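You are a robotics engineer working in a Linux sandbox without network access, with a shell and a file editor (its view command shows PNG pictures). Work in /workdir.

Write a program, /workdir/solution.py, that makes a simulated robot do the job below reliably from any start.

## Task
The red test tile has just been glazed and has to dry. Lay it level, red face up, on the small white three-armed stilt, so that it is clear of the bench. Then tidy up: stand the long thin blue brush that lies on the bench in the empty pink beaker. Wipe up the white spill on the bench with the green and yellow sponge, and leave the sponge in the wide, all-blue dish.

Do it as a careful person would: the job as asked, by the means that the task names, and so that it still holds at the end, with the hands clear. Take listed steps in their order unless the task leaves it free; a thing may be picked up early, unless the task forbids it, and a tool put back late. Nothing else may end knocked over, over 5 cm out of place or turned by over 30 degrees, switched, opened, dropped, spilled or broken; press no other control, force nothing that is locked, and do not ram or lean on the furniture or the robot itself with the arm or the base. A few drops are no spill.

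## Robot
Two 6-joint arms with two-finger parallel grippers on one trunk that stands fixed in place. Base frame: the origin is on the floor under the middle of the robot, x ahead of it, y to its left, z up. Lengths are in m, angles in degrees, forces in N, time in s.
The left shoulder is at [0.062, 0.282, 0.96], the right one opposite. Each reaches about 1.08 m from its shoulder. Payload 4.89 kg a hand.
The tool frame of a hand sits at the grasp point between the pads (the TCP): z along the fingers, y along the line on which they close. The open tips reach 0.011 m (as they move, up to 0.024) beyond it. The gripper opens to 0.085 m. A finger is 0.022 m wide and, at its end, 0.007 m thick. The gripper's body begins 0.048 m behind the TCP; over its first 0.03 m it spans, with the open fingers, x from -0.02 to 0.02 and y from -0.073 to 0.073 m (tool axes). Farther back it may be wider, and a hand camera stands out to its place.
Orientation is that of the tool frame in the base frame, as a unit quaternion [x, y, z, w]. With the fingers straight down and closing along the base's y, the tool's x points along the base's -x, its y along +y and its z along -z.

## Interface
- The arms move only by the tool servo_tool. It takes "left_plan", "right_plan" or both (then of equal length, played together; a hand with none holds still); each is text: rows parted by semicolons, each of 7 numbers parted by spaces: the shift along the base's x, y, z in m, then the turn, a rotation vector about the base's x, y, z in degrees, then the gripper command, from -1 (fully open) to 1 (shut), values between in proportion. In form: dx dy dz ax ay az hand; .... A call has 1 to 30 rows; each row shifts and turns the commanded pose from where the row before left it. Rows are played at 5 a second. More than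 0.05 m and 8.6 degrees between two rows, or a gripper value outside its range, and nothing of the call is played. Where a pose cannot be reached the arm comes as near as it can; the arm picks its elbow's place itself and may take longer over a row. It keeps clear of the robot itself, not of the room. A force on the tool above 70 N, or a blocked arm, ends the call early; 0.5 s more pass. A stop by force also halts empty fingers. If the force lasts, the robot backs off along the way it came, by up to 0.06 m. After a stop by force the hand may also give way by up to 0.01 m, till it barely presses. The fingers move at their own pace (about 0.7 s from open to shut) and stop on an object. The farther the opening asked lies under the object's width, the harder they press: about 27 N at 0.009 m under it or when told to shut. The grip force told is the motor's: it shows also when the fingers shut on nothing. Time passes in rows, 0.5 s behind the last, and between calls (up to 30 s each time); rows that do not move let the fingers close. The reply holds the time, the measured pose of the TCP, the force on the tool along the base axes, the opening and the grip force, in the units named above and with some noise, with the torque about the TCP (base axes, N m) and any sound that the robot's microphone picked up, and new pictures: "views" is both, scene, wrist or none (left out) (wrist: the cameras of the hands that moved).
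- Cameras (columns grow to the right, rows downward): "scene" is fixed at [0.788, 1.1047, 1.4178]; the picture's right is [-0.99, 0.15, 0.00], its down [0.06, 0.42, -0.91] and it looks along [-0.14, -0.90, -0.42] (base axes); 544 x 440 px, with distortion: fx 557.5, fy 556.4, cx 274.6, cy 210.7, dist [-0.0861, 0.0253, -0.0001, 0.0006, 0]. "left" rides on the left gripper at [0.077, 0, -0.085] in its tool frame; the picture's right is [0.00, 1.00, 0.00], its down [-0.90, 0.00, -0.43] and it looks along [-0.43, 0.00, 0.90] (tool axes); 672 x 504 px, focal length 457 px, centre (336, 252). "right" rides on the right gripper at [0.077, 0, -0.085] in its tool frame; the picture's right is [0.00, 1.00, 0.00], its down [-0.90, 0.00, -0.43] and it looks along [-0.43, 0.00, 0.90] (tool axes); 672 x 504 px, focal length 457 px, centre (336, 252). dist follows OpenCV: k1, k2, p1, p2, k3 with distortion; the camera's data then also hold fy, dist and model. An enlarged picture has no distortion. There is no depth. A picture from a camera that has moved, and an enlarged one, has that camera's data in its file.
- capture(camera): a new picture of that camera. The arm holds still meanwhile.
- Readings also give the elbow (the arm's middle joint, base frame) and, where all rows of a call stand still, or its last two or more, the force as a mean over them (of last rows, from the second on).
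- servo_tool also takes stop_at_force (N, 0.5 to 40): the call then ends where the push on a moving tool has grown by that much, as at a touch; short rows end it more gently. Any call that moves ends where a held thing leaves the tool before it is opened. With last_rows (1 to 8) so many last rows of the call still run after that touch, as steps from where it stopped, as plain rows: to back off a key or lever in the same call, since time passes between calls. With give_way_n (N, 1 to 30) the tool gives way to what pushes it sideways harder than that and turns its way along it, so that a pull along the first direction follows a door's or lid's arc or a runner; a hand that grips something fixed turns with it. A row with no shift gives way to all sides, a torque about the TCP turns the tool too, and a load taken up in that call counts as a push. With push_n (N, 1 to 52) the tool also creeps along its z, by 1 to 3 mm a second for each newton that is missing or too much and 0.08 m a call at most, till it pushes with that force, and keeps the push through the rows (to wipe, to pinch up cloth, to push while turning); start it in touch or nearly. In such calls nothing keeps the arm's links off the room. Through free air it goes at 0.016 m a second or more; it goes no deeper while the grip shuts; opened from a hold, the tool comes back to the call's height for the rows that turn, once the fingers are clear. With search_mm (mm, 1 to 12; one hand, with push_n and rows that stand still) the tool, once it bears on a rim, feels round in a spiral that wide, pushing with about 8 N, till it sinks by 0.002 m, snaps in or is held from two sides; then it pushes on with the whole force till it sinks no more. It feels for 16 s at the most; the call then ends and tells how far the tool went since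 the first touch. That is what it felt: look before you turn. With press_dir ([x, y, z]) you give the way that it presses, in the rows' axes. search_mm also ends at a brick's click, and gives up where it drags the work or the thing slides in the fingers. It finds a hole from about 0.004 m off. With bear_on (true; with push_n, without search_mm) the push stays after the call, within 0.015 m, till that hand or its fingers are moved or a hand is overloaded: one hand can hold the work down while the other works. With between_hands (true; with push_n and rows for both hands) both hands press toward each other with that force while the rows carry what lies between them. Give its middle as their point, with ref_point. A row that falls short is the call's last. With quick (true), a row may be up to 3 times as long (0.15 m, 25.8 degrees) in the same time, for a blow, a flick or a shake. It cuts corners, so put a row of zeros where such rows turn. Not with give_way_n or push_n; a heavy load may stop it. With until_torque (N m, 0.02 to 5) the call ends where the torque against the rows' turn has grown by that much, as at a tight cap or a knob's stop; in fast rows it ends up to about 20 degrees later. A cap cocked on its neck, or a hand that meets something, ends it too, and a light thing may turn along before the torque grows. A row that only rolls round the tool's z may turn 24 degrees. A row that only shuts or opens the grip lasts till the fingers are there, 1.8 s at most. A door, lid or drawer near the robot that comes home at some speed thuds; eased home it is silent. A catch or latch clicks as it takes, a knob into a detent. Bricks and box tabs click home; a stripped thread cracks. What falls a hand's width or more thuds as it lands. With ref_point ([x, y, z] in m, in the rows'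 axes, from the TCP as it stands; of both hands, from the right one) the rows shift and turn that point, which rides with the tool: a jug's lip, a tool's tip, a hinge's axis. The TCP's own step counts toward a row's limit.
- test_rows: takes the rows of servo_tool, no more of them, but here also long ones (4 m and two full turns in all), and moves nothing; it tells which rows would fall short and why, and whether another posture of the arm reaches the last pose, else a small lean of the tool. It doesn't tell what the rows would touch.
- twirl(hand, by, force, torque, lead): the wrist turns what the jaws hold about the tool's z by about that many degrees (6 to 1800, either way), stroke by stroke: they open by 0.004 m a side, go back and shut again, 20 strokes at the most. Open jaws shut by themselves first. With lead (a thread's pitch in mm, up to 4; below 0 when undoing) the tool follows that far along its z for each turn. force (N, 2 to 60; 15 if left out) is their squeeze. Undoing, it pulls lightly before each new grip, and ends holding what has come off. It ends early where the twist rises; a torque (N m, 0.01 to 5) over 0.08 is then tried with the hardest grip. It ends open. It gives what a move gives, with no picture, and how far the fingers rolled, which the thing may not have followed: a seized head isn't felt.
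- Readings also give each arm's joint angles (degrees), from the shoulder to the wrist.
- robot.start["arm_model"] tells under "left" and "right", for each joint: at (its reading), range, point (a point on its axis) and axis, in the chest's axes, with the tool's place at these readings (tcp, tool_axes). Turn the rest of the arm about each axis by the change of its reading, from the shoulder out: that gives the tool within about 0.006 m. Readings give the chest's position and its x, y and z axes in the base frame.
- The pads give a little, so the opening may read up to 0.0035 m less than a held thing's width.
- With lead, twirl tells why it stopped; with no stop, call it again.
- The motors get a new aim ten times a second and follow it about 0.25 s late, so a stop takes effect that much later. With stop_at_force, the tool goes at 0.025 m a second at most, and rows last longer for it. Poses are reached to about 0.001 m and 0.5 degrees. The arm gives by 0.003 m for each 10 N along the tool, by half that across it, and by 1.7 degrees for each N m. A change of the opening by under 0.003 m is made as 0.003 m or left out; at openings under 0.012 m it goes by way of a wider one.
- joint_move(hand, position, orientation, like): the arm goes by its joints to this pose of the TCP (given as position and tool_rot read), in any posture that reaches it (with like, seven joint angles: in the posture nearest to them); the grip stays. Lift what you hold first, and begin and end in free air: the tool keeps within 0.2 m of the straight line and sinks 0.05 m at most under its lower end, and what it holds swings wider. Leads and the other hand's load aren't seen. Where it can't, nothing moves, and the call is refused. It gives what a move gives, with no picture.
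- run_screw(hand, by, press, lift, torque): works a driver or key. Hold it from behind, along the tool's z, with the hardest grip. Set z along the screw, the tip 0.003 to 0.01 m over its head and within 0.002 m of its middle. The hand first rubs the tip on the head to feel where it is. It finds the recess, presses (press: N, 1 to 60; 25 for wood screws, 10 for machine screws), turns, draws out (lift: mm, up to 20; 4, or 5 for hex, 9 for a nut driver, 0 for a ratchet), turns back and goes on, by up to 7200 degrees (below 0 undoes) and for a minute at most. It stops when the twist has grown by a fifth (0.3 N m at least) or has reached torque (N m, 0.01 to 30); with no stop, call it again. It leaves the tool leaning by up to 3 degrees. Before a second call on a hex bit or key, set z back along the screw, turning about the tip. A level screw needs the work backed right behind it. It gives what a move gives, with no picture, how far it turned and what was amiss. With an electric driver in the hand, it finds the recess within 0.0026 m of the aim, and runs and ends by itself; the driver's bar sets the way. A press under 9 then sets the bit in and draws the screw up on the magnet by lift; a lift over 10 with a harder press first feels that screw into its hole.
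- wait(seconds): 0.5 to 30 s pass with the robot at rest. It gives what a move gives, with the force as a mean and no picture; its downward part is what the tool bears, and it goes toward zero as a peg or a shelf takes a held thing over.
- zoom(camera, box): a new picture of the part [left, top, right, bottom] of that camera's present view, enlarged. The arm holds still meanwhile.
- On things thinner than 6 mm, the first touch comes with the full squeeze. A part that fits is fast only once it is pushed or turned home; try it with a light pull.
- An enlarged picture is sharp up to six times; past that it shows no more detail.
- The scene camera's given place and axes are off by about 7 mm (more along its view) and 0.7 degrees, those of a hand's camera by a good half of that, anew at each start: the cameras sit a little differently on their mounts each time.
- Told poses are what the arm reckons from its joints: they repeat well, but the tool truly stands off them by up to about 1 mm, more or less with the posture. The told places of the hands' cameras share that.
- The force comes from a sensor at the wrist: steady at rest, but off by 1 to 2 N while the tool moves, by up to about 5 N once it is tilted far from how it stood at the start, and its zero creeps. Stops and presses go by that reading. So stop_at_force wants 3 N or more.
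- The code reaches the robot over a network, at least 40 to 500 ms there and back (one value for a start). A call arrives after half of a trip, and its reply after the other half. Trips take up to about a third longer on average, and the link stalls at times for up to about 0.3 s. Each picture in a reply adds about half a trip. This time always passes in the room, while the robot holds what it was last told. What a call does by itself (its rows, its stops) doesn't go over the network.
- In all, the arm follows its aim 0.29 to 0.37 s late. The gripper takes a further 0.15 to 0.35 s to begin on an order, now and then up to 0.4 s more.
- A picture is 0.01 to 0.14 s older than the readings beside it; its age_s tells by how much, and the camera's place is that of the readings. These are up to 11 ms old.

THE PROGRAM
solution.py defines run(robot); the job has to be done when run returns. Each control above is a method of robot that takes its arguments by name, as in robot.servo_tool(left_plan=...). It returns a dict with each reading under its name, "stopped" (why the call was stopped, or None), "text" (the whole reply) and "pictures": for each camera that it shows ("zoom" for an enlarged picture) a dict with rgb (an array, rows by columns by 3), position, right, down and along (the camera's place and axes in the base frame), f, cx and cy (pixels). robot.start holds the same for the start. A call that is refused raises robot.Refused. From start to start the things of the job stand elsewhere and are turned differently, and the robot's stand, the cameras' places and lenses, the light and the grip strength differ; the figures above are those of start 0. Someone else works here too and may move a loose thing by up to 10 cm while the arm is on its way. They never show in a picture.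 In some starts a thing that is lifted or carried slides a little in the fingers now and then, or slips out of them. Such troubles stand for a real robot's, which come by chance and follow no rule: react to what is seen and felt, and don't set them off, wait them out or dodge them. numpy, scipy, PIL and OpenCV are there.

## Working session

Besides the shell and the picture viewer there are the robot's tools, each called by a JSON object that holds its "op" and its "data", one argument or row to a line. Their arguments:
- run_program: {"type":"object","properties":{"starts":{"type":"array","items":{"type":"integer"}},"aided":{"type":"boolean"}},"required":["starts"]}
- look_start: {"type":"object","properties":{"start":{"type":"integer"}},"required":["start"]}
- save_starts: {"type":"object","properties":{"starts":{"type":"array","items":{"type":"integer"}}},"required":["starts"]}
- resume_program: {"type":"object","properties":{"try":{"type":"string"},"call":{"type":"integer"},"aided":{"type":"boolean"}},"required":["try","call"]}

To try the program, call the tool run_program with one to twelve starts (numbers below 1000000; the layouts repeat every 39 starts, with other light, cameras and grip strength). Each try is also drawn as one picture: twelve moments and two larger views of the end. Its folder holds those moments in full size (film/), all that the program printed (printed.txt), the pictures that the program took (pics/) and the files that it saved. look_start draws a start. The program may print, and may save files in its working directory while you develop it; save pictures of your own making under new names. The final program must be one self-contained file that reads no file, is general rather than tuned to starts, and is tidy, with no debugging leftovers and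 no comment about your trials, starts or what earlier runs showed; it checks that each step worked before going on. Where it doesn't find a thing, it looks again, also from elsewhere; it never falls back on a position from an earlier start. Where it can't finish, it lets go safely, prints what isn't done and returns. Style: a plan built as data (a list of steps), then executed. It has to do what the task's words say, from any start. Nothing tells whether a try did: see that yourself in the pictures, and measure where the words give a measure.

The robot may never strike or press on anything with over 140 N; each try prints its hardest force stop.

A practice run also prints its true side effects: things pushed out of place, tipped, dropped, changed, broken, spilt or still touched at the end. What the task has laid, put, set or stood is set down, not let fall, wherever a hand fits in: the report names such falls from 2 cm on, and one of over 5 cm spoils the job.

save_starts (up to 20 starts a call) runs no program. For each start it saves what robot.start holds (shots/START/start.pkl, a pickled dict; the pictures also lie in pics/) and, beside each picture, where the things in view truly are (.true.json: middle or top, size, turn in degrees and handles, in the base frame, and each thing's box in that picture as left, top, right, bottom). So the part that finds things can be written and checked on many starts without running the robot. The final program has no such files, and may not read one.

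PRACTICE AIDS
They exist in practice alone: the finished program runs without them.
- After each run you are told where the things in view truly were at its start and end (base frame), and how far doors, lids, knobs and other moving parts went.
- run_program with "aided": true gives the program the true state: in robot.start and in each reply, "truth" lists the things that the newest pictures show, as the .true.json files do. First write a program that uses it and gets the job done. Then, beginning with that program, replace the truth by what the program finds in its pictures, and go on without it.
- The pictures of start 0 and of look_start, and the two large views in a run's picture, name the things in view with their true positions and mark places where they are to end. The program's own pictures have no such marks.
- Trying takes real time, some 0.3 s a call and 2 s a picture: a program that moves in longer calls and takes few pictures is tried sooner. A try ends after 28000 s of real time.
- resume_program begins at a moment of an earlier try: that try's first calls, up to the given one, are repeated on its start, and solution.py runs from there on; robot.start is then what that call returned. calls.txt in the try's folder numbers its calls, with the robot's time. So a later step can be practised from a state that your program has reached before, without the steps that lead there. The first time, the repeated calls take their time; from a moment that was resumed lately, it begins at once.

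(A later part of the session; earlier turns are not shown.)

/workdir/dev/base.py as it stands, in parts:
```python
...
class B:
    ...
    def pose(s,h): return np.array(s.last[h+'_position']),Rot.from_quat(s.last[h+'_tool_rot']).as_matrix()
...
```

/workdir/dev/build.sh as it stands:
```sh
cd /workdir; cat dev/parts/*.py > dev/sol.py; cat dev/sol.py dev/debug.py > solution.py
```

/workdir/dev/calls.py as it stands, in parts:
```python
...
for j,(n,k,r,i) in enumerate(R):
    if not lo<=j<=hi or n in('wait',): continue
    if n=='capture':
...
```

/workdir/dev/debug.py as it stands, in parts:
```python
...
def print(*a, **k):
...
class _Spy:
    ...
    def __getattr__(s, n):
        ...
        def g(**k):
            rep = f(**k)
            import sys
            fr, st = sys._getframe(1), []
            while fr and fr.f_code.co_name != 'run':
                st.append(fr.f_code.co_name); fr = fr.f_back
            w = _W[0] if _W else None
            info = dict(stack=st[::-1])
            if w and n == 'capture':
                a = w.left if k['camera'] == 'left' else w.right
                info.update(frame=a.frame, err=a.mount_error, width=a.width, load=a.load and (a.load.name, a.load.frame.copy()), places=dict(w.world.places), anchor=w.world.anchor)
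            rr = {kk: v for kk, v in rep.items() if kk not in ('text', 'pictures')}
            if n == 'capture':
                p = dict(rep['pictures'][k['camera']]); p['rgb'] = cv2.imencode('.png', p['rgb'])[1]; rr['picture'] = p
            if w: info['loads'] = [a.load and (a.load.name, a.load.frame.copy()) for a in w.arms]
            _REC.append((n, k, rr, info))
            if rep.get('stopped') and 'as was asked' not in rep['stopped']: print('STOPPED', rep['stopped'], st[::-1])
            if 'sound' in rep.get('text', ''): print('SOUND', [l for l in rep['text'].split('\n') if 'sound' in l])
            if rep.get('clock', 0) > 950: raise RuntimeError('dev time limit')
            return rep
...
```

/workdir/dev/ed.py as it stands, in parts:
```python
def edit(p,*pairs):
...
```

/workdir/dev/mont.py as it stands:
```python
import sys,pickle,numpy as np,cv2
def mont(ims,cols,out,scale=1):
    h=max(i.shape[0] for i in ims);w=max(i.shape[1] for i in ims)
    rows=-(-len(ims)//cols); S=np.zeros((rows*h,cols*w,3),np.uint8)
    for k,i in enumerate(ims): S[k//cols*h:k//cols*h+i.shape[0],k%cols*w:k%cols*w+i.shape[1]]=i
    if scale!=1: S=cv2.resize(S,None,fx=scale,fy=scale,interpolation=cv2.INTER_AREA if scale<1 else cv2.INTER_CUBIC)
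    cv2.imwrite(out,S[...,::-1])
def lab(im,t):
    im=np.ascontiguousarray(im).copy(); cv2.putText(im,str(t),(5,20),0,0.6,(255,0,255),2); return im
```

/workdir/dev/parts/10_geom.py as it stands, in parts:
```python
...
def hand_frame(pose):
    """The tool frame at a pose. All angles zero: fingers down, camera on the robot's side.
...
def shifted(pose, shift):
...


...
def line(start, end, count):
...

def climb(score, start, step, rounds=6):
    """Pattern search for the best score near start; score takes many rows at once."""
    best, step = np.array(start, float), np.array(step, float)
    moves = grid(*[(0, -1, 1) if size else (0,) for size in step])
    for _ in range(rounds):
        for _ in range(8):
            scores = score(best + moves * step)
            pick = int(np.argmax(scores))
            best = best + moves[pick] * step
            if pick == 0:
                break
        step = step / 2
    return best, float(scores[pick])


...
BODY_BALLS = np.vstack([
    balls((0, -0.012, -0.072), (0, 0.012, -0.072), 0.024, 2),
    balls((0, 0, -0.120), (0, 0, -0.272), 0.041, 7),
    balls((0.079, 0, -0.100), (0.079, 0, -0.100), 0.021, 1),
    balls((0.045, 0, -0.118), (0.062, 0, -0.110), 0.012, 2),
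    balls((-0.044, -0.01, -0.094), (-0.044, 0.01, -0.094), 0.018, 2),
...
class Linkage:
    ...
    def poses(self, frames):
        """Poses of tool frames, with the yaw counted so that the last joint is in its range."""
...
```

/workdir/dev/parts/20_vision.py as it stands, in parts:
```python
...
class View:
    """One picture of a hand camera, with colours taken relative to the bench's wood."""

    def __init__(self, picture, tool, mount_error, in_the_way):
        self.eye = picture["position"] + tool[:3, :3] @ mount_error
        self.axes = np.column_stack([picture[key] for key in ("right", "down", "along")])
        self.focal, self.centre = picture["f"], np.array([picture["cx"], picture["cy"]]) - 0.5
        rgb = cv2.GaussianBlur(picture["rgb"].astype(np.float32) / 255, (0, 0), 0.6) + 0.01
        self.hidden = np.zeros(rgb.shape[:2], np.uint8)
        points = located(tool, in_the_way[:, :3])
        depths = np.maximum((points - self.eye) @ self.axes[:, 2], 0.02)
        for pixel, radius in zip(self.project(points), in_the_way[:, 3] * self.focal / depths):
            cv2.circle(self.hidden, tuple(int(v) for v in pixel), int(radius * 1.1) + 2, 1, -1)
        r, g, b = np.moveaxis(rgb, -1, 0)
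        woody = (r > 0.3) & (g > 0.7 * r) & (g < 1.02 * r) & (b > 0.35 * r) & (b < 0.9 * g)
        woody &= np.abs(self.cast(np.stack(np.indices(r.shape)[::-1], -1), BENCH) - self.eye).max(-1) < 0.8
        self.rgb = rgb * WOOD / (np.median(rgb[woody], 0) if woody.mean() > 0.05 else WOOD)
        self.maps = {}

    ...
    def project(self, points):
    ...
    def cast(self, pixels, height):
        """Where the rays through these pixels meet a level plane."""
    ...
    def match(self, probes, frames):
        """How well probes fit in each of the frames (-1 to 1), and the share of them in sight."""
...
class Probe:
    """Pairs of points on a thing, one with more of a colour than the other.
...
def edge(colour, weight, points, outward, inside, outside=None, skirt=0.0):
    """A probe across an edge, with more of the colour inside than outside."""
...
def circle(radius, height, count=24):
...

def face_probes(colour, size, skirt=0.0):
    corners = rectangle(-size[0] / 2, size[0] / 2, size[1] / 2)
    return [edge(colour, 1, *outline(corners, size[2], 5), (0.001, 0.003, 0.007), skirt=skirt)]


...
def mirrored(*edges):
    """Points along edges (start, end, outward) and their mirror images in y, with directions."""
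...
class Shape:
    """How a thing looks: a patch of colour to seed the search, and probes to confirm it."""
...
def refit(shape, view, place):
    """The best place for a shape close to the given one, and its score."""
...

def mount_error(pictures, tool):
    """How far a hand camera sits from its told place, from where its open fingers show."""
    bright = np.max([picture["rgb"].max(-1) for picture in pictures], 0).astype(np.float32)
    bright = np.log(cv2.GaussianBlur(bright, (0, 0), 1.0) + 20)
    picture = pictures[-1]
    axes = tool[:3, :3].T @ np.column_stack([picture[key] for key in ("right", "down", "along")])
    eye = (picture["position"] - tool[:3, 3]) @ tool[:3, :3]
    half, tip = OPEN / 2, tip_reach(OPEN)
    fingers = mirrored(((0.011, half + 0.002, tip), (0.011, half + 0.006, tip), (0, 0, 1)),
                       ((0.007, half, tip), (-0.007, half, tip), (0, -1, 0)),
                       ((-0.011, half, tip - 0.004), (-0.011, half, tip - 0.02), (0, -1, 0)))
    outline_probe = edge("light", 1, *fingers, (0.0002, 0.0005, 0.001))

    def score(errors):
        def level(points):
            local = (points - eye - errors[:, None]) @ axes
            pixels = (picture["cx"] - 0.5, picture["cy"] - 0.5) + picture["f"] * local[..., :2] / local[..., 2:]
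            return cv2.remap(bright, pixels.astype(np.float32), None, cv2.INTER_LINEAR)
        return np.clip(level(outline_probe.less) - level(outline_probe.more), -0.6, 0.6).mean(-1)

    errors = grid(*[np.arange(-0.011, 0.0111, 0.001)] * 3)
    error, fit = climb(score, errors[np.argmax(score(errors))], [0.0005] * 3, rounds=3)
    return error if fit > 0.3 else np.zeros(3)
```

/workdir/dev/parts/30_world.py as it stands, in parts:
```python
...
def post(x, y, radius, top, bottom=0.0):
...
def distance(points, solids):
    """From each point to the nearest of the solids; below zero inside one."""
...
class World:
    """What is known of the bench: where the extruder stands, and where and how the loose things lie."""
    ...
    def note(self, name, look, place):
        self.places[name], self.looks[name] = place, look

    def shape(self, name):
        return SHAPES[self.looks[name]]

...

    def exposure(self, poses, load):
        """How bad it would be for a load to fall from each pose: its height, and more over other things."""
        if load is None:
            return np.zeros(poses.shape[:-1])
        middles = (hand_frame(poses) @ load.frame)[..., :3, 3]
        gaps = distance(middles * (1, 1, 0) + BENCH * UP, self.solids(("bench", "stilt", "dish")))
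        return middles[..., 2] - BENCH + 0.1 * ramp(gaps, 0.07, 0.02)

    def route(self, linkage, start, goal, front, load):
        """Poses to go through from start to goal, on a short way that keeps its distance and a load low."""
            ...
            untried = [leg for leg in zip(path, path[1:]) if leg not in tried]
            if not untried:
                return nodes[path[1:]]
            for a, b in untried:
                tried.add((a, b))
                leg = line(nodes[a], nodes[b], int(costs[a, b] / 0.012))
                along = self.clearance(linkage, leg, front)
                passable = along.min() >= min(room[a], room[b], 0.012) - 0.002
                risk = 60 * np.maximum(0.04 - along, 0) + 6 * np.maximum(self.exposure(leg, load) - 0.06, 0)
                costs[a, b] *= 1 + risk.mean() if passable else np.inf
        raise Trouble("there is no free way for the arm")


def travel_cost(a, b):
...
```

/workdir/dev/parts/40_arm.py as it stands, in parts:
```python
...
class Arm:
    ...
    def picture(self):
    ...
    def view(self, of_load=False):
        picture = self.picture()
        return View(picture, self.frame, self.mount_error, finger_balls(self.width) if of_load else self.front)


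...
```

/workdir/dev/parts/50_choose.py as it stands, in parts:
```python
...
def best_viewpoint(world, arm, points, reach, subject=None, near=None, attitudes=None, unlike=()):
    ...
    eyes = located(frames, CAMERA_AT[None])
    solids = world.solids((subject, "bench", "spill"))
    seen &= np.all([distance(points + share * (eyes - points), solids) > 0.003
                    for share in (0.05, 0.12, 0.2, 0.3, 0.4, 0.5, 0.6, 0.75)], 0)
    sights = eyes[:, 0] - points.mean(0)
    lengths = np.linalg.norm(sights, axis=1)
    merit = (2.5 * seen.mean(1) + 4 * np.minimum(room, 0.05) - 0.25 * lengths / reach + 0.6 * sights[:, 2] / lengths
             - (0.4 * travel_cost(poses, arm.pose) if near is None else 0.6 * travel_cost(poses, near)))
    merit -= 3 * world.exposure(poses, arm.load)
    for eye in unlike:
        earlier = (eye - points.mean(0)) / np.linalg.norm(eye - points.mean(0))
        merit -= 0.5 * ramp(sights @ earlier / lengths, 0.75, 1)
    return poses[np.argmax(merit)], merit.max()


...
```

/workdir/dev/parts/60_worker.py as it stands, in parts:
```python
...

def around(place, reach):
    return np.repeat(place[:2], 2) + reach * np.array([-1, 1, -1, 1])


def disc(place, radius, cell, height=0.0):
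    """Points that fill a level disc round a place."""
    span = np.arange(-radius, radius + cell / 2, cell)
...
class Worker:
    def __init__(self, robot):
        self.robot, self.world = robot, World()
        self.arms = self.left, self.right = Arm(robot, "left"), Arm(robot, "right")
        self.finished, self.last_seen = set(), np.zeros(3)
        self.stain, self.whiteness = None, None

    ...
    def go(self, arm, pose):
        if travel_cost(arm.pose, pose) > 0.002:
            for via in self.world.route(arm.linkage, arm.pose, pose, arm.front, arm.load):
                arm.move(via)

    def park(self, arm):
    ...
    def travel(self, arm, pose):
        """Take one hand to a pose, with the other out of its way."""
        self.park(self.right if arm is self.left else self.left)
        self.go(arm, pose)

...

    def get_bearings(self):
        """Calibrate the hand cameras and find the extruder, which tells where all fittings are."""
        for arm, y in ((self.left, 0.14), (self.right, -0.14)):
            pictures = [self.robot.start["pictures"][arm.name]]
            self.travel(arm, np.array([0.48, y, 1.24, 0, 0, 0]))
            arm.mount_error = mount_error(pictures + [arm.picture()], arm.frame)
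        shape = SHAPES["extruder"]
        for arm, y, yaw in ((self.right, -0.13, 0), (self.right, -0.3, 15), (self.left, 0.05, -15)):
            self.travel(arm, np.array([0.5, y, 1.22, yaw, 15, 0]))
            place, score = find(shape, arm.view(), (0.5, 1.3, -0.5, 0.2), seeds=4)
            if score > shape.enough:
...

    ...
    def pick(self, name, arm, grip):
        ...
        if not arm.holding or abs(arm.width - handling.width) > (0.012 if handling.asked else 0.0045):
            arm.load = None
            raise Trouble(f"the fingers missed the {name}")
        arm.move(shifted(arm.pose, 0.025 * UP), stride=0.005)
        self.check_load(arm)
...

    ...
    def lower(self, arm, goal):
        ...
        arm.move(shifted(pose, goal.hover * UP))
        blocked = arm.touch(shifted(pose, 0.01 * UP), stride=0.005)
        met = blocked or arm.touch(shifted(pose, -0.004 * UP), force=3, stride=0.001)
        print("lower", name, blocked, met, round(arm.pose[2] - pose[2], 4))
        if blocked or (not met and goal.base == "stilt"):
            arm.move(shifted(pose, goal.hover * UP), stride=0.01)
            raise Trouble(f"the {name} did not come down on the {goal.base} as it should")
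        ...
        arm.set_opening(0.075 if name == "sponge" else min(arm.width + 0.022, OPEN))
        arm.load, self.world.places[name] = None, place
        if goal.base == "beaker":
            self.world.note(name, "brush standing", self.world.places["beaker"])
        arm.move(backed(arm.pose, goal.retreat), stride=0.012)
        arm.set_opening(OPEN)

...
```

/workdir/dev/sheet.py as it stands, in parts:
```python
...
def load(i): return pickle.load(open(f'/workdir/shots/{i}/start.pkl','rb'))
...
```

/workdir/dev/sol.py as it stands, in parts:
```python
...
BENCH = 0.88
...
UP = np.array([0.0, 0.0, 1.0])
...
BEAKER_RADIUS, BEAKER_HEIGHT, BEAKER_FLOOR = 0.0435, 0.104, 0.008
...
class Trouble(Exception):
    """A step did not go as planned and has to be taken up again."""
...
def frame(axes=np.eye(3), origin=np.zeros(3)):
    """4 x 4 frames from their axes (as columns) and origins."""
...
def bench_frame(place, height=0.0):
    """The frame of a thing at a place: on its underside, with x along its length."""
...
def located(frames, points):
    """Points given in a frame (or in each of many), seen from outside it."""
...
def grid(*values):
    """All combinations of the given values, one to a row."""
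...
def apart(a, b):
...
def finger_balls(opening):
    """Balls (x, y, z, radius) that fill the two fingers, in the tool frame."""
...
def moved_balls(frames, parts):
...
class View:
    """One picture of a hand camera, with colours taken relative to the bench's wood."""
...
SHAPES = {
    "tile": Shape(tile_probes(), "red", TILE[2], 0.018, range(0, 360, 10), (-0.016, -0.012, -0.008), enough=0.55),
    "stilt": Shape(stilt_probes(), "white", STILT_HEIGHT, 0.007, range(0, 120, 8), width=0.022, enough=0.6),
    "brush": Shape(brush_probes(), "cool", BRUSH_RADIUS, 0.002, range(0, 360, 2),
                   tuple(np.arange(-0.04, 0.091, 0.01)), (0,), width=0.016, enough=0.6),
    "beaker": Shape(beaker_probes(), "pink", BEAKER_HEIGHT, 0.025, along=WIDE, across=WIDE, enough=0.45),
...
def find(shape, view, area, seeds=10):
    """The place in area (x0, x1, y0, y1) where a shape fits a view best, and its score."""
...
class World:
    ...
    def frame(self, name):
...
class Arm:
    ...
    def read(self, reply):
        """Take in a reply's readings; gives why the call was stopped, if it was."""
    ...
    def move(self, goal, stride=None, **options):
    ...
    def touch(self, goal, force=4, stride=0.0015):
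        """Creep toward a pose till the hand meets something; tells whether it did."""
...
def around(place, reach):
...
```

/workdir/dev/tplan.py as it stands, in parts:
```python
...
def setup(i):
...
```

{"op": "run_program", "data": {
  "starts": [2,4,5,9,11,12,18,20,21,22,24,34],
  "aided": true
}}

```text
start 2: the program ran to its end; ended at 0 s after 1 calls; force stops 0; side effects: clay sponge was laid on the spill, not wiped over it; picture: runs/019_start2/film.png
truly, at the start (base frame, m): glaze test tile middle [0.887, 0.057, 0.884], turned -149.0 degrees; kiln stilt middle [0.897, -0.064, 0.884], turned 64.0 degrees; underglaze brush middle [0.865, 0.2, 0.884], turned -141.0 degrees; bisque beaker middle [0.683, 0.444, 0.932], turned 134.0 degrees; sponge middle [0.717, -0.026, 0.896]; stoneware dish middle [0.863, -0.42, 0.896], turned -90.0 degrees
truly, at the end (base frame, m): glaze test tile middle [0.887, 0.057, 0.884], turned -149.0 degrees; kiln stilt middle [0.897, -0.064, 0.884], turned 64.0 degrees; underglaze brush middle [0.865, 0.2, 0.884], turned -141.0 degrees; bisque beaker middle [0.683, 0.444, 0.932], turned 134.0 degrees; sponge middle [0.717, -0.026, 0.896]; stoneware dish middle [0.863, -0.42, 0.896], turned -90.0 degrees

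start 4: the program ran to its end; ended at 0 s after 1 calls; force stops 0; side effects: clay sponge was laid on the spill, not wiped over it; picture: runs/019_start4/film.png
truly, at the start (base frame, m): glaze test tile middle [0.749, -0.075, 0.884], turned 127.0 degrees; kiln stilt middle [0.681, 0.021, 0.884], turned -26.0 degrees; underglaze brush middle [0.887, 0.161, 0.884], turned -162.0 degrees; bisque beaker middle [0.919, 0.459, 0.932], turned -156.0 degrees; sponge middle [0.903, -0.106, 0.896]; stoneware dish middle [0.918, -0.302, 0.895], turned 94.0 degrees; powdered enamel plaque middle [0.749, 0.18, 0.882], turned -80.0 degrees
truly, at the end (base frame, m): glaze test tile middle [0.749, -0.075, 0.884], turned 127.0 degrees; kiln stilt middle [0.681, 0.021, 0.884], turned -26.0 degrees; underglaze brush middle [0.887, 0.161, 0.884], turned -162.0 degrees; bisque beaker middle [0.919, 0.459, 0.932], turned -156.0 degrees; sponge middle [0.903, -0.106, 0.896]; stoneware dish middle [0.918, -0.302, 0.895], turned 94.0 degrees; powdered enamel plaque middle [0.749, 0.18, 0.882], turned -80.0 degrees

start 5: the program ran to its end; ended at 0 s after 1 calls; force stops 0; side effects: clay sponge was laid on the spill, not wiped over it; picture: runs/019_start5/film.png
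truly, at the start (base frame, m): glaze test tile middle [0.68, 0.113, 0.884], turned -11.0 degrees; kiln stilt middle [0.59, -0.017, 0.884], turned 48.0 degrees; underglaze brush middle [0.791, 0.334, 0.884], turned -14.0 degrees; bisque beaker middle [0.654, 0.443, 0.932], turned 113.0 degrees; sponge middle [0.806, 0.184, 0.896]; stoneware dish middle [0.86, -0.264, 0.895], turned -90.0 degrees; powdered enamel plaque middle [0.697, 0.23, 0.882], turned -80.0 degrees
truly, at the end (base frame, m): glaze test tile middle [0.68, 0.113, 0.884], turned -11.0 degrees; kiln stilt middle [0.59, -0.017, 0.884], turned 48.0 degrees; underglaze brush middle [0.791, 0.334, 0.884], turned -14.0 degrees; bisque beaker middle [0.654, 0.443, 0.932], turned 113.0 degrees; sponge middle [0.806, 0.184, 0.896]; stoneware dish middle [0.86, -0.264, 0.895], turned -90.0 degrees; powdered enamel plaque middle [0.697, 0.23, 0.882], turned -80.0 degrees

start 9: the program ran to its end; ended at 0 s after 1 calls; force stops 0; side effects: clay sponge was laid on the spill, not wiped over it; picture: runs/019_start9/film.png
truly, at the start (base frame, m): glaze test tile middle [0.587, -0.109, 0.884], turned 137.0 degrees; kiln stilt middle [0.636, 0.025, 0.884], turned 90.0 degrees; underglaze brush middle [0.783, 0.13, 0.884], turned 66.0 degrees; bisque beaker middle [0.726, 0.394, 0.932], turned 89.0 degrees; sponge middle [0.829, -0.097, 0.896]; stoneware dish middle [0.85, -0.418, 0.895], turned -150.0 degrees; powdered enamel plaque middle [0.676, 0.18, 0.882], turned -80.0 degrees
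truly, at the end (base frame, m): glaze test tile middle [0.587, -0.109, 0.884], turned 137.0 degrees; kiln stilt middle [0.636, 0.025, 0.884], turned 90.0 degrees; underglaze brush middle [0.783, 0.13, 0.884], turned 66.0 degrees; bisque beaker middle [0.726, 0.394, 0.932], turned 89.0 degrees; sponge middle [0.829, -0.097, 0.896]; stoneware dish middle [0.85, -0.418, 0.895], turned -150.0 degrees; powdered enamel plaque middle [0.676, 0.18, 0.882], turned -80.0 degrees

start 11: the program ran to its end; ended at 0 s after 1 calls; force stops 0; side effects: clay sponge was laid on the spill, not wiped over it; picture: runs/019_start11/film.png
truly, at the start (base frame, m): glaze test tile middle [0.749, 0.097, 0.884], turned -97.0 degrees; kiln stilt middle [0.918, 0.079, 0.884], turned -80.0 degrees; underglaze brush middle [0.832, 0.192, 0.884], turned 94.0 degrees; bisque beaker middle [0.672, 0.514, 0.932], turned -61.0 degrees; sponge middle [0.728, -0.014, 0.896]; stoneware dish middle [0.994, -0.282, 0.895], turned 166.0 degrees; powdered enamel plaque middle [0.7, 0.23, 0.882], turned -80.0 degrees
truly, at the end (base frame, m): glaze test tile middle [0.749, 0.097, 0.884], turned -97.0 degrees; kiln stilt middle [0.918, 0.079, 0.884], turned -80.0 degrees; underglaze brush middle [0.832, 0.192, 0.884], turned 94.0 degrees; bisque beaker middle [0.672, 0.514, 0.932], turned -61.0 degrees; sponge middle [0.728, -0.014, 0.896]; stoneware dish middle [0.994, -0.282, 0.895], turned 166.0 degrees; powdered enamel plaque middle [0.7, 0.23, 0.882], turned -80.0 degrees

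start 12: the program ran to its end; ended at 0 s after 1 calls; force stops 0; side effects: clay sponge was laid on the spill, not wiped over it; picture: runs/019_start12/film.png
truly, at the start (base frame, m): glaze test tile middle [0.785, -0.08, 0.884], turned -7.0 degrees; kiln stilt middle [0.701, -0.01, 0.884], turned 169.0 degrees; underglaze brush middle [0.97, 0.139, 0.884], turned -92.0 degrees; bisque beaker middle [0.809, 0.404, 0.932], turned 95.0 degrees; sponge middle [0.86, 0.078, 0.896]; stoneware dish middle [0.878, -0.417, 0.895], turned -71.0 degrees
truly, at the end (base frame, m): glaze test tile middle [0.785, -0.08, 0.884], turned -7.0 degrees; kiln stilt middle [0.701, -0.01, 0.884], turned 169.0 degrees; underglaze brush middle [0.97, 0.139, 0.884], turned -92.0 degrees; bisque beaker middle [0.809, 0.404, 0.932], turned 95.0 degrees; sponge middle [0.86, 0.078, 0.896]; stoneware dish middle [0.878, -0.417, 0.895], turned -71.0 degrees

start 18: the program ran to its end; ended at 0 s after 1 calls; force stops 0; side effects: clay sponge was laid on the spill, not wiped over it; picture: runs/019_start18/film.png
truly, at the start (base frame, m): glaze test tile middle [0.624, 0.006, 0.884], turned 135.0 degrees; kiln stilt middle [0.545, 0.201, 0.884], turned 30.0 degrees; underglaze brush middle [0.764, 0.17, 0.884], turned 123.0 degrees; bisque beaker middle [0.616, 0.498, 0.932], turned 90.0 degrees; sponge middle [0.93, 0.055, 0.896]; stoneware dish middle [0.8, -0.34, 0.895], turned -7.0 degrees; underglaze pan middle [0.646, -0.28, 0.89], turned -90.0 degrees
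truly, at the end (base frame, m): glaze test tile middle [0.624, 0.006, 0.884], turned 135.0 degrees; kiln stilt middle [0.545, 0.201, 0.884], turned 30.0 degrees; underglaze brush middle [0.764, 0.17, 0.884], turned 123.0 degrees; bisque beaker middle [0.616, 0.498, 0.932], turned 90.0 degrees; sponge middle [0.93, 0.055, 0.896]; stoneware dish middle [0.8, -0.34, 0.895], turned -7.0 degrees; underglaze pan middle [0.646, -0.28, 0.89], turned -90.0 degrees

start 20: the program ran to its end; ended at 0 s after 1 calls; force stops 0; side effects: clay sponge was laid on the spill, not wiped over it; picture: runs/019_start20/film.png
truly, at the start (base frame, m): glaze test tile middle [0.682, 0.029, 0.884], turned 10.0 degrees; kiln stilt middle [0.633, 0.295, 0.884], turned 10.0 degrees; underglaze brush middle [0.796, 0.144, 0.884], turned -3.0 degrees; bisque beaker middle [0.735, 0.417, 0.932], turned -167.0 degrees; sponge middle [0.882, 0.03, 0.896]; stoneware dish middle [0.835, -0.308, 0.895], turned -2.0 degrees; powdered enamel plaque middle [0.68, 0.23, 0.882], turned -80.0 degrees
truly, at the end (base frame, m): glaze test tile middle [0.682, 0.029, 0.884], turned 10.0 degrees; kiln stilt middle [0.633, 0.295, 0.884], turned 10.0 degrees; underglaze brush middle [0.796, 0.144, 0.884], turned -3.0 degrees; bisque beaker middle [0.735, 0.417, 0.932], turned -167.0 degrees; sponge middle [0.882, 0.03, 0.896]; stoneware dish middle [0.835, -0.308, 0.895], turned -2.0 degrees; powdered enamel plaque middle [0.68, 0.23, 0.882], turned -80.0 degrees

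start 21: the program ran to its end; ended at 0 s after 1 calls; force stops 0; side effects: clay sponge was laid on the spill, not wiped over it; picture: runs/019_start21/film.png
truly, at the start (base frame, m): glaze test tile middle [0.702, 0.088, 0.884], turned 100.0 degrees; kiln stilt middle [0.607, 0.174, 0.884], turned 163.0 degrees; underglaze brush middle [0.872, 0.307, 0.884], turned 10.0 degrees; bisque beaker middle [0.773, 0.408, 0.932], turned 101.0 degrees; sponge middle [0.939, -0.013, 0.896]; stoneware dish middle [0.851, -0.37, 0.895], turned -90.0 degrees
truly, at the end (base frame, m): glaze test tile middle [0.702, 0.088, 0.884], turned 100.0 degrees; kiln stilt middle [0.607, 0.174, 0.884], turned 163.0 degrees; underglaze brush middle [0.872, 0.307, 0.884], turned 10.0 degrees; bisque beaker middle [0.773, 0.408, 0.932], turned 101.0 degrees; sponge middle [0.939, -0.013, 0.896]; stoneware dish middle [0.851, -0.37, 0.895], turned -90.0 degrees

start 22: the program ran to its end; ended at 0 s after 1 calls; force stops 0; side effects: clay sponge was laid on the spill, not wiped over it; picture: runs/019_start22/film.png
truly, at the start (base frame, m): glaze test tile middle [0.54, 0.165, 0.884], turned 147.0 degrees; kiln stilt middle [0.641, 0.033, 0.884], turned -116.0 degrees; underglaze brush middle [0.809, 0.256, 0.884], turned -94.0 degrees; bisque beaker middle [0.666, 0.555, 0.932], turned 167.0 degrees; sponge middle [0.842, 0.087, 0.896]; stoneware dish middle [0.828, -0.237, 0.895], turned -14.0 degrees
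truly, at the end (base frame, m): glaze test tile middle [0.54, 0.165, 0.884], turned 147.0 degrees; kiln stilt middle [0.641, 0.033, 0.884], turned -116.0 degrees; underglaze brush middle [0.809, 0.256, 0.884], turned -94.0 degrees; bisque beaker middle [0.666, 0.555, 0.932], turned 167.0 degrees; sponge middle [0.842, 0.087, 0.896]; stoneware dish middle [0.828, -0.237, 0.895], turned -14.0 degrees

start 24: the program ran to its end; ended at 0 s after 1 calls; force stops 0; side effects: clay sponge was laid on the spill, not wiped over it; picture: runs/019_start24/film.png
truly, at the start (base frame, m): glaze test tile middle [0.773, 0.111, 0.884], turned 40.0 degrees; kiln stilt middle [0.56, 0.059, 0.884], turned -144.0 degrees; underglaze brush middle [0.699, 0.085, 0.884], turned 90.0 degrees; bisque beaker middle [0.68, 0.401, 0.932], turned -29.0 degrees; sponge middle [0.819, -0.018, 0.896]; stoneware dish middle [0.767, -0.461, 0.895], turned 5.0 degrees
truly, at the end (base frame, m): glaze test tile middle [0.773, 0.111, 0.884], turned 40.0 degrees; kiln stilt middle [0.56, 0.059, 0.884], turned -144.0 degrees; underglaze brush middle [0.699, 0.085, 0.884], turned 90.0 degrees; bisque beaker middle [0.68, 0.401, 0.932], turned -29.0 degrees; sponge middle [0.819, -0.018, 0.896]; stoneware dish middle [0.767, -0.461, 0.895], turned 5.0 degrees

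start 34: the program ran to its end; ended at 0 s after 1 calls; force stops 0; side effects: clay sponge was laid on the spill, not wiped over it; picture: runs/019_start34/film.png
truly, at the start (base frame, m): glaze test tile middle [0.727, 0.097, 0.884], turned 0.0 degrees; kiln stilt middle [0.595, 0.195, 0.884], turned 107.0 degrees; underglaze brush middle [0.839, 0.273, 0.884], turned 29.0 degrees; bisque beaker middle [0.685, 0.446, 0.932], turned 165.0 degrees; sponge middle [0.791, -0.021, 0.896]; stoneware dish middle [0.848, -0.346, 0.895], turned -94.0 degrees
truly, at the end (base frame, m): glaze test tile middle [0.727, 0.097, 0.884], turned 0.0 degrees; kiln stilt middle [0.595, 0.195, 0.884], turned 107.0 degrees; underglaze brush middle [0.839, 0.273, 0.884], turned 29.0 degrees; bisque beaker middle [0.685, 0.446, 0.932], turned 165.0 degrees; sponge middle [0.791, -0.021, 0.896]; stoneware dish middle [0.848, -0.346, 0.895], turned -94.0 degrees
```

```bash
cd /workdir/dev; sh build.sh; cat > tzoom.py <<'E'
from sol import *
from mont import *
import pickle,glob,time
ims=[]
for d in sorted(glob.glob('/workdir/runs/019*')):
    b,box,P,clk,keys=pickle.load(open(d+'/zoom.pkl','rb')); p=P['zoom']
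    t=time.time(); v=View(p,frame(),np.zeros(3),np.zeros((0,4)))
    pl,sc=find(SHAPES['beaker'],v,around(b,.15))
    print(d[-3:],box,p['rgb'].shape,round(p['f']),p['position'].round(2),round(sc,2),None if pl is None else ((pl-b)[:2]*1000).round(), round(time.time()-t,2))
    ims.append(lab(cv2.resize(p['rgb'],(544,440)),d[-3:]))
print(clk,keys,list(P),list(p))
mont(ims,4,'/workdir/view/rec.png',.6)
E
python tzoom.py
```

```text
t11 [181, 134, 295, 225] (442, 544, 3) 2359 [ 0.72 -0.89  1.43] 0.74 [ 7. 25.] 0.09
t12 [252, 128, 356, 211] (442, 544, 3) 2381 [ 0.71 -1.03  1.38] 0.73 [-10. -19.] 0.08
t18 [113, 158, 218, 241] (442, 544, 3) 2166 [ 0.12 -0.76  1.39] 0.78 [ 3. 19.] 0.09
rt2 [69, 167, 193, 266] (442, 544, 3) 2267 [ 0.31 -0.97  1.26] 0.47 [-24. -62.] 0.07
t20 [324, 139, 444, 235] (442, 544, 3) 2018 [ 1.1  -0.8   1.28] 0.64 [-16.  51.] 0.08
t21 [159, 163, 269, 250] (442, 544, 3) 2229 [ 0.31 -0.88  1.31] 0.75 [-7.  9.] 0.1
t22 [228, 132, 337, 219] (442, 544, 3) 2350 [ 0.68 -0.86  1.35] 0.77 [-8.  2.] 0.09
t24 [109, 143, 217, 229] (442, 544, 3) 2252 [ 0.01 -0.81  1.47] 0.67 [-31. -45.] 0.06
t34 [166, 153, 288, 251] (442, 544, 3) 2310 [ 0.57 -0.96  1.25] 0.44 [ 20. 112.] 0.07
rt4 [272, 142, 396, 242] (442, 544, 3) 2267 [ 0.75 -0.92  1.27] 0.45 [-31.  52.] 0.05
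rt5 [280, 131, 389, 219] (442, 544, 3) 2136 [ 0.95 -0.82  1.35] 0.74 [  4. -16.] 0.08
rt9 [108, 183, 213, 268] (442, 544, 3) 2224 [-0.06 -0.75  1.38] 0.73 [-9. -2.] 0.06
None ['stopped', 'text', '5.07 times; it has an f, cx and cy of its own', 'truth', 'pictures'] ['zoom'] ['position', 'right', 'down', 'along', 'f', 'cx', 'cy', 'age_s', 'rgb']
```

View /workdir/view/rec.png

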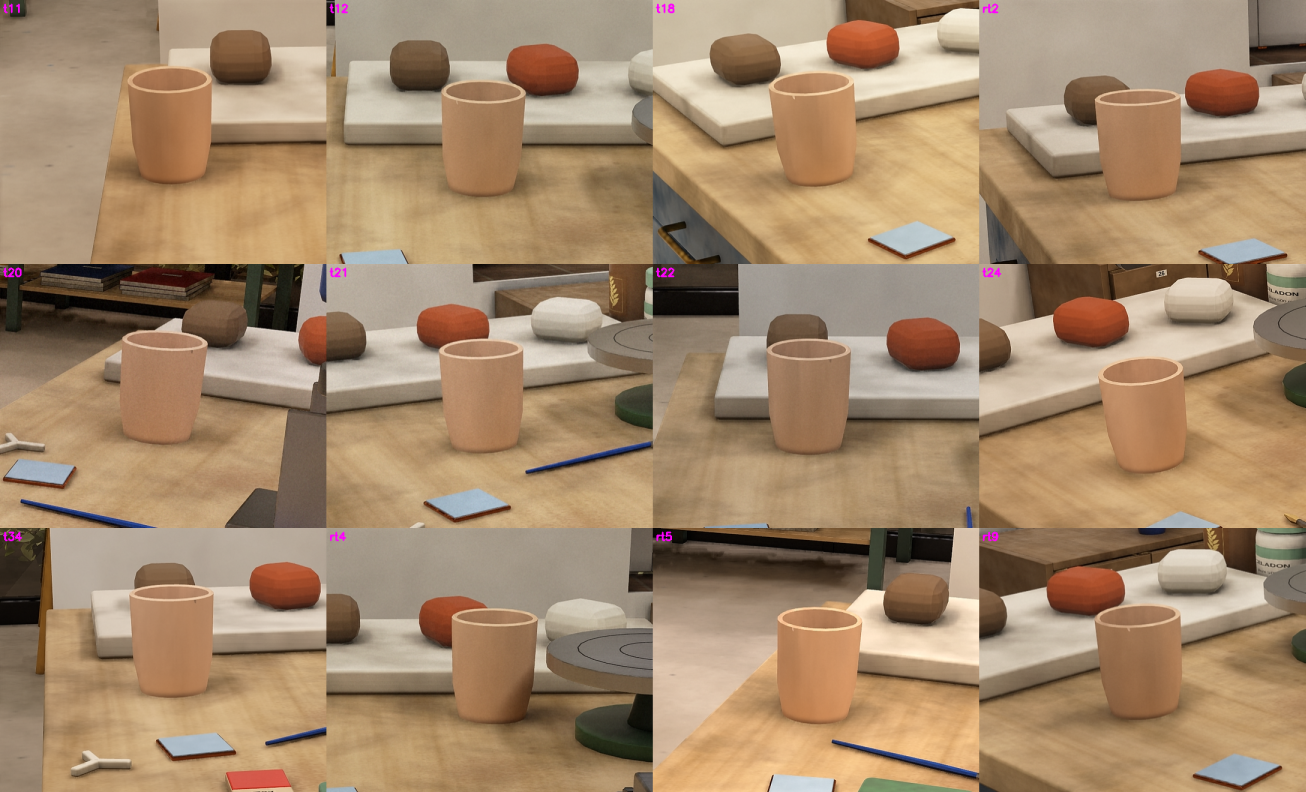

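```bash
cd /workdir/dev; cat ed.py; python - <<'E'
from ed import *
edit('20_vision.py',
('''    """One picture of a hand camera, with colours taken relative to the bench's wood."""

    def __init__(self, picture, tool, mount_error, in_the_way):
        self.eye = picture["position"] + tool[:3, :3] @ mount_error
''','''    """One picture, with colours taken relative to the bench's wood and what some balls hide left out."""

    def __init__(self, picture, eye_error=0.0, in_the_way=np.zeros((0, 4))):
        self.eye = picture["position"] + eye_error
'''),
('''        points = located(tool, in_the_way[:, :3])
        depths = np.maximum((points - self.eye) @ self.axes[:, 2], 0.02)
        for pixel, radius in zip(self.project(points), in_the_way[:, 3] * self.focal / depths):
''','''        depths = np.maximum((in_the_way[:, :3] - self.eye) @ self.axes[:, 2], 0.02)
        for pixel, radius in zip(self.project(in_the_way[:, :3]), in_the_way[:, 3] * self.focal / depths):
'''),
('''        woody &= np.abs(self.cast(np.stack(np.indices(r.shape)[::-1], -1), BENCH) - self.eye).max(-1) < 0.8
''','''        spots = self.cast(np.stack(np.indices(r.shape)[::-1], -1), BENCH)
        woody &= apart(spots, self.eye) < max(0.9, 3.5 * (self.eye[2] - BENCH - 0.15))
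'''),
('''def face_probes(''','''def beaker_side_probes():
    """The beaker seen aslant from afar, with x pointing away from the camera."""
    rim = circle(BEAKER_RADIUS - 0.002, BEAKER_HEIGHT)[0]
    walls = mirrored(((0, 0.041, 0.03), (0, BEAKER_RADIUS, 0.095), (0, 1, 0)))
    foot, outward = circle(0.034, 0, 48)
    return [Probe("light", 2, np.vstack([rim, rim]), np.vstack([rim - 0.004 * UP, rim - 0.008 * UP])),
            edge("pink", 2, *walls, (0.002, 0.004, 0.008)),
            edge("pink", 1, foot[outward[:, 0] < -0.7], -UP, (0.003, 0.006, 0.012))]


def face_probes('''))
edit('40_arm.py',
('''        return View(picture, self.frame, self.mount_error, finger_balls(self.width) if of_load else self.front)
''','''        in_the_way = moved_balls(self.frame, finger_balls(self.width) if of_load else self.front)
        return View(picture, self.frame[:3, :3] @ self.mount_error, in_the_way)
'''))
E
sh build.sh; cat > tzoom.py <<'E'
from tplan import *
from mont import *
import pickle,glob,time
ims=[]
S=Shape(beaker_side_probes(),'pink',0,0)
def sight(v,b):
    span=np.arange(-.2,.2,.005)
    bearing=np.degrees(np.arctan2(b[1]-v.eye[1],b[0]-v.eye[0]))
    places=grid(span+b[0],span+b[1],(bearing,)); sc=v.match(S.probes,bench_frame(places))[0]
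    pl,s=refit(S,v,places[np.argmax(sc)])
    return pl,s,sc[apart(places,pl)>.045].max(),[round(float(v.match([q],bench_frame(pl[None]))[0][0]),2) for q in S.probes]
for i in range(39):
    d=glob.glob(f'/workdir/runs/019_start{i}')
    if d: b,box,P,clk,keys=pickle.load(open(d[0]+'/zoom.pkl','rb')); p=P['zoom']
    else:
        w=setup(i); p=dict(w.robot.start['pictures']['scene']); b=w.world.places['beaker']
        K=lambda fy:np.array([[p['f'],0,p['cx']-.5],[0,fy,p['cy']-.5],[0,0,1]])
        p['rgb']=cv2.undistort(p['rgb'],K(p['fy']),np.array(p['dist']),None,K(p['f']))
    t=time.time(); v=View(p); pl,sc,o,parts=sight(v,b)
    print(i,'Z' if d else ' ',round(sc,2),'other %.2f'%o,parts,((pl-b)[:2]*1000).round(), round(time.time()-t,2))
E
python tzoom.py
```

```text
def edit(p,*pairs):
    p='/workdir/dev/parts/'+p; s=open(p).read()
    for a,b in pairs:
        assert s.count(a)==1,(p,a,s.count(a))
        s=s.replace(a,b)
    open(p,'w').write(s)
def between(p,a,b,new):
    p='/workdir/dev/parts/'+p; s=open(p).read()
    i=s.index(a); j=s.index(b,i+1) if b else len(s)
    open(p,'w').write(s[:i]+new+s[j:])
0   0.62 other 0.22 [0.84, 0.49, 0.41] [-3.  6.] 0.13
1   0.55 other 0.16 [0.81, 0.54, 0.05] [12.  9.] 0.11
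2 Z 0.64 other 0.34 [0.79, 0.57, 0.49] [-24. -61.] 0.11
3   0.66 other 0.19 [0.88, 0.47, 0.58] [-10.   2.] 0.11
4 Z 0.71 other 0.31 [0.92, 0.56, 0.59] [  1. -21.] 0.11
5 Z 0.67 other 0.24 [0.96, 0.5, 0.45] [  4. -18.] 0.1
6   0.66 other 0.19 [0.86, 0.56, 0.46] [1. 8.] 0.1
7   0.5 other 0.17 [0.78, 0.3, 0.37] [6. 8.] 0.09
8   0.66 other 0.17 [0.88, 0.52, 0.5] [ 1. -3.] 0.09
9 Z 0.74 other 0.35 [0.96, 0.58, 0.6] [-11.  -5.] 0.09
10   0.62 other 0.17 [0.85, 0.5, 0.42] [-12. -13.] 0.09
11 Z 0.71 other 0.23 [0.92, 0.61, 0.52] [ 8. 23.] 0.09
12 Z 0.75 other 0.31 [0.94, 0.64, 0.6] [-10. -21.] 0.09
13   0.61 other 0.21 [0.85, 0.46, 0.41] [  0. -10.] 0.09
14   0.54 other 0.18 [0.74, 0.39, 0.42] [-20.  10.] 0.1
15   0.68 other 0.23 [0.88, 0.58, 0.47] [ -9. -13.] 0.1
16   0.43 other 0.16 [0.61, 0.32, 0.28] [-13. -14.] 0.09
17   0.62 other 0.23 [0.78, 0.48, 0.58] [ -5. -23.] 0.09
18 Z 0.73 other 0.32 [0.93, 0.59, 0.62] [ 0. 17.] 0.09
19   0.61 other 0.15 [0.84, 0.47, 0.41] [-2. -3.] 0.09
20 Z 0.68 other 0.29 [0.94, 0.59, 0.37] [-15.  50.] 0.09
21 Z 0.81 other 0.36 [0.96, 0.76, 0.61] [-9.  7.] 0.09
22 Z 0.82 other 0.33 [0.96, 0.8, 0.57] [-8. -1.] 0.09
23   0.67 other 0.20 [0.9, 0.53, 0.47] [ -3. -13.] 0.09
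24 Z 0.64 other 0.29 [0.82, 0.48, 0.58] [-29. -43.] 0.09
25   0.63 other 0.19 [0.83, 0.53, 0.44] [-11. -12.] 0.1
26   0.46 other 0.16 [0.73, 0.27, 0.33] [-14.   7.] 0.1
27   0.62 other 0.27 [0.84, 0.5, 0.43] [-13.  -1.] 0.09
28   0.46 other 0.19 [0.67, 0.25, 0.45] [10.  1.] 0.1
29   0.52 other 0.20 [0.81, 0.3, 0.4] [-7. -1.] 0.1
30   0.64 other 0.19 [0.81, 0.57, 0.43] [-3.  1.] 0.11
31   0.57 other 0.18 [0.81, 0.43, 0.36] [-10.  -5.] 0.11
32   0.57 other 0.18 [0.69, 0.54, 0.42] [-10.  13.] 0.1
33   0.58 other 0.31 [0.8, 0.43, 0.45] [ 3. 10.] 0.1
34 Z 0.58 other 0.39 [0.86, 0.48, 0.2] [ 18. 110.] 0.09
35   0.51 other 0.18 [0.74, 0.34, 0.38] [13. 17.] 0.1
36   0.61 other 0.20 [0.82, 0.47, 0.46] [-12.  -5.] 0.1
37   0.53 other 0.17 [0.89, 0.23, 0.42] [-14.   4.] 0.1
38   0.48 other 0.15 [0.69, 0.31, 0.37] [-14.  25.] 0.1
```

```bash
cd /workdir/dev; python - <<'E'
from ed import *
edit('20_vision.py',
('''def mount_error(''','''class Lookout:
    """Follows the beaker with the fixed camera, which tells a shift far better than a place."""
    SHAPE = Shape(beaker_side_probes(), "pink", BEAKER_HEIGHT, 0.025, enough=0.45)

    def __init__(self, robot):
        self.robot, self.camera = robot, View(robot.start["pictures"]["scene"])
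        self.sighting = self.place = None

    def sight(self, near):
        """Where the beaker seems to stand, close to a place; None if it is hidden."""
        span = np.arange(-0.2, 0.201, 0.005)
        bearing = np.degrees(np.arctan2(*(near - self.camera.eye)[1::-1]))
        places = grid(span + near[0], span + near[1], (bearing,))
        pixels = self.camera.project(grid(*around(near, 0.15).reshape(2, 2), (BENCH, BENCH + BEAKER_HEIGHT)))
        box = np.clip([pixels.min(0), pixels.max(0)], 0, self.camera.rgb.shape[1::-1]).astype(int)
        if np.diff(box, axis=0).min() < 30:
            return None
        view = View(self.robot.zoom(camera="scene", box=box.ravel().tolist())["pictures"]["zoom"])
        scores = view.match(self.SHAPE.probes, bench_frame(places))[0]
        place, score = refit(self.SHAPE, view, places[np.argmax(scores)])
        print("sight", round(score, 2), (place - near)[:2].round(3))
        return place * (1, 1, 0) if score > self.SHAPE.enough else None

    def follow(self, place):
        """The beaker's place now, given where it is thought to be."""
        sighting = self.sight(place if self.sighting is None else self.sighting)
        if sighting is not None:
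            if self.sighting is not None and apart(sighting, self.sighting) > 0.025:
                shown = self.place + sighting - self.sighting
                place = shown if apart(shown, place) > 0.025 else place
            self.sighting, self.place = sighting, place
        return place


def mount_error('''))
edit('60_worker.py',
('''def around(place, reach):
    return np.repeat(place[:2], 2) + reach * np.array([-1, 1, -1, 1])


''',''),
('''        self.robot, self.world = robot, World()
''','''        self.robot, self.world, self.lookout = robot, World(), Lookout(robot)
'''),
('''        if travel_cost(arm.pose, pose) > 0.002:
            for via in self.world.route(arm.linkage, arm.pose, pose, arm.front, arm.load):
                arm.move(via)
''','''        """Take a hand to a pose. Close to the beaker it goes in short steps, with a glance before each."""
        if travel_cost(arm.pose, pose) > 0.002:
            for via in self.world.route(arm.linkage, arm.pose, pose, arm.front, arm.load):
                leg = line(arm.pose, via, int(travel_cost(arm.pose, via) / 0.05) + 2)
                for index in np.flatnonzero(self.world.beaker_margin(leg[1:], arm.front) < 0.02):
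                    if index:
                        arm.move(leg[index])
                    if self.beaker_has_moved():
                        raise Trouble("the beaker has been moved")
                arm.move(via)
'''),
('''        self.park(self.right if arm is self.left else self.left)
''','''        if self.lookout.sighting is None:
            self.beaker_has_moved()
        self.park(self.right if arm is self.left else self.left)
'''),
('''    def get_bearings(self):
''','''    def beaker_has_moved(self):
        """Glance at the beaker with the fixed camera, and note its place."""
        before = self.world.places.get("beaker")
        if before is None:
            return False
        self.world.note("beaker", "beaker", self.lookout.follow(before))
        return apart(self.world.places["beaker"], before) > 0

    def get_bearings(self):
'''),
('''        blocked = arm.touch(shifted(pose, 0.01 * UP), stride=0.005)
''','''        if goal.base == "beaker" and self.beaker_has_moved():
            raise Trouble("the beaker has been moved")
        blocked = arm.touch(shifted(pose, 0.01 * UP), stride=0.005)
'''),
('''        if blocked or (not met and goal.base == "stilt"):
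''','''        if blocked or (goal.base == "stilt" and not met) or (goal.base == "beaker" and self.beaker_has_moved()):
'''),
('''        arm.load, self.world.places[name] = None, place
        if goal.base == "beaker":
            self.world.note(name, "brush standing", self.world.places["beaker"])
''','''        arm.load = None
        self.world.note(name, "brush standing" if goal.base == "beaker" else self.world.looks[name], place)
'''))
edit('10_geom.py',
('''def climb(''','''def around(place, reach):
    """The area (x0, x1, y0, y1) within reach of a place."""
    return np.repeat(place[:2], 2) + reach * np.array([-1, 1, -1, 1])


def climb('''))
edit('30_world.py',
('''        self.places[name], self.looks[name] = place, look
''','''        self.places[name], self.looks[name] = place, look
        if {"brush", "beaker"} <= set(self.places) and self.looks["brush"] == "brush standing":
            self.places["brush"] = self.places["beaker"]
'''),
('''    def exposure(self''','''    def beaker_margin(self, poses, front):
        """How far a hand at each pose stays from all places to which someone may move the beaker."""
        if "beaker" not in self.places:
            return np.ones(poses.shape[:-1])
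        hand = moved_balls(hand_frame(poses), np.vstack([front, BODY_BALLS]))
        anywhere = post(*self.places["beaker"][:2], BEAKER_RADIUS + 0.1, BEAKER_HEIGHT)
        return (distance(hand[..., :3], [anywhere]) - hand[..., 3]).min(-1)

    def exposure(self'''),
('''                risk = 60 * np.maximum(0.04 - along, 0) + 6 * np.maximum(self.exposure(leg, load) - 0.06, 0)
''','''                risk = (60 * np.maximum(0.04 - along, 0) + 6 * np.maximum(self.exposure(leg, load) - 0.06, 0)
                        + 20 * np.maximum(0.01 - self.beaker_margin(leg, front), 0))
'''))
edit('50_choose.py',
('''    merit -= 3 * world.exposure(poses, arm.load)
''','''    merit -= 3 * world.exposure(poses, arm.load) + 4 * np.maximum(0.01 - world.beaker_margin(poses, arm.front), 0)
'''))
E
sed -i "s/if n == 'capture':\$/if n == 'capture':/" debug.py; python - <<'E'
s=open('/workdir/dev/debug.py').read()
s=s.replace("""            if w: info['loads']""","""            if n == 'zoom':
                p = dict(rep['pictures']['zoom']); p['rgb'] = cv2.imencode('.jpg', p['rgb'])[1]; rr['zoomed'] = p
            if w: info['loads']""")
open('/workdir/dev/debug.py','w').write(s)
s=open('/workdir/dev/calls.py').read()
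s=s.replace("n in('wait',)","n in('wait','zoom')")
open('/workdir/dev/calls.py','w').write(s)
E
sh build.sh; python -c "import sol"; cat tplace.py | head -30
```

```text
import numpy as np
N={'tile':'glaze test tile','stilt':'kiln stilt','brush':'underglaze brush','beaker':'bisque beaker','sponge':'sponge','dish':'stoneware dish','plaque':'powdered enamel plaque','pan':'underglaze pan'}
def tplace(n,t):
    c=np.array(t['centre'][:2]); y=t.get('yaw',0)
    if n=='tile': y+=90
    if n=='stilt': c=c-0.0067*np.array([np.cos(np.radians(y)),np.sin(np.radians(y))])
    if n=='sponge':
        k=np.array(t['corners']); e=max([k[1]-k[0],k[2]-k[1]],key=lambda v:np.linalg.norm(v[:2])); y=np.degrees(np.arctan2(e[1],e[0]))
    return np.array([*c,y])
PER={'tile':360,'stilt':120,'brush':360,'sponge':180,'plaque':90}
OX={28:0,**{i:.3 for i in (0,4,7,11,12,25,26,29,30)},**{i:.2 for i in (8,10,13,17,18,22,23,24,31)}}
OY={**{i:0 for i in (2,3,4,9,12,19,28,31,32,33,36)},**{i:.1 for i in (0,14,15,18,22,27,34)}}
OFF={i:(OX.get(i,.25),OY.get(i,.05)) for i in range(39)}
```

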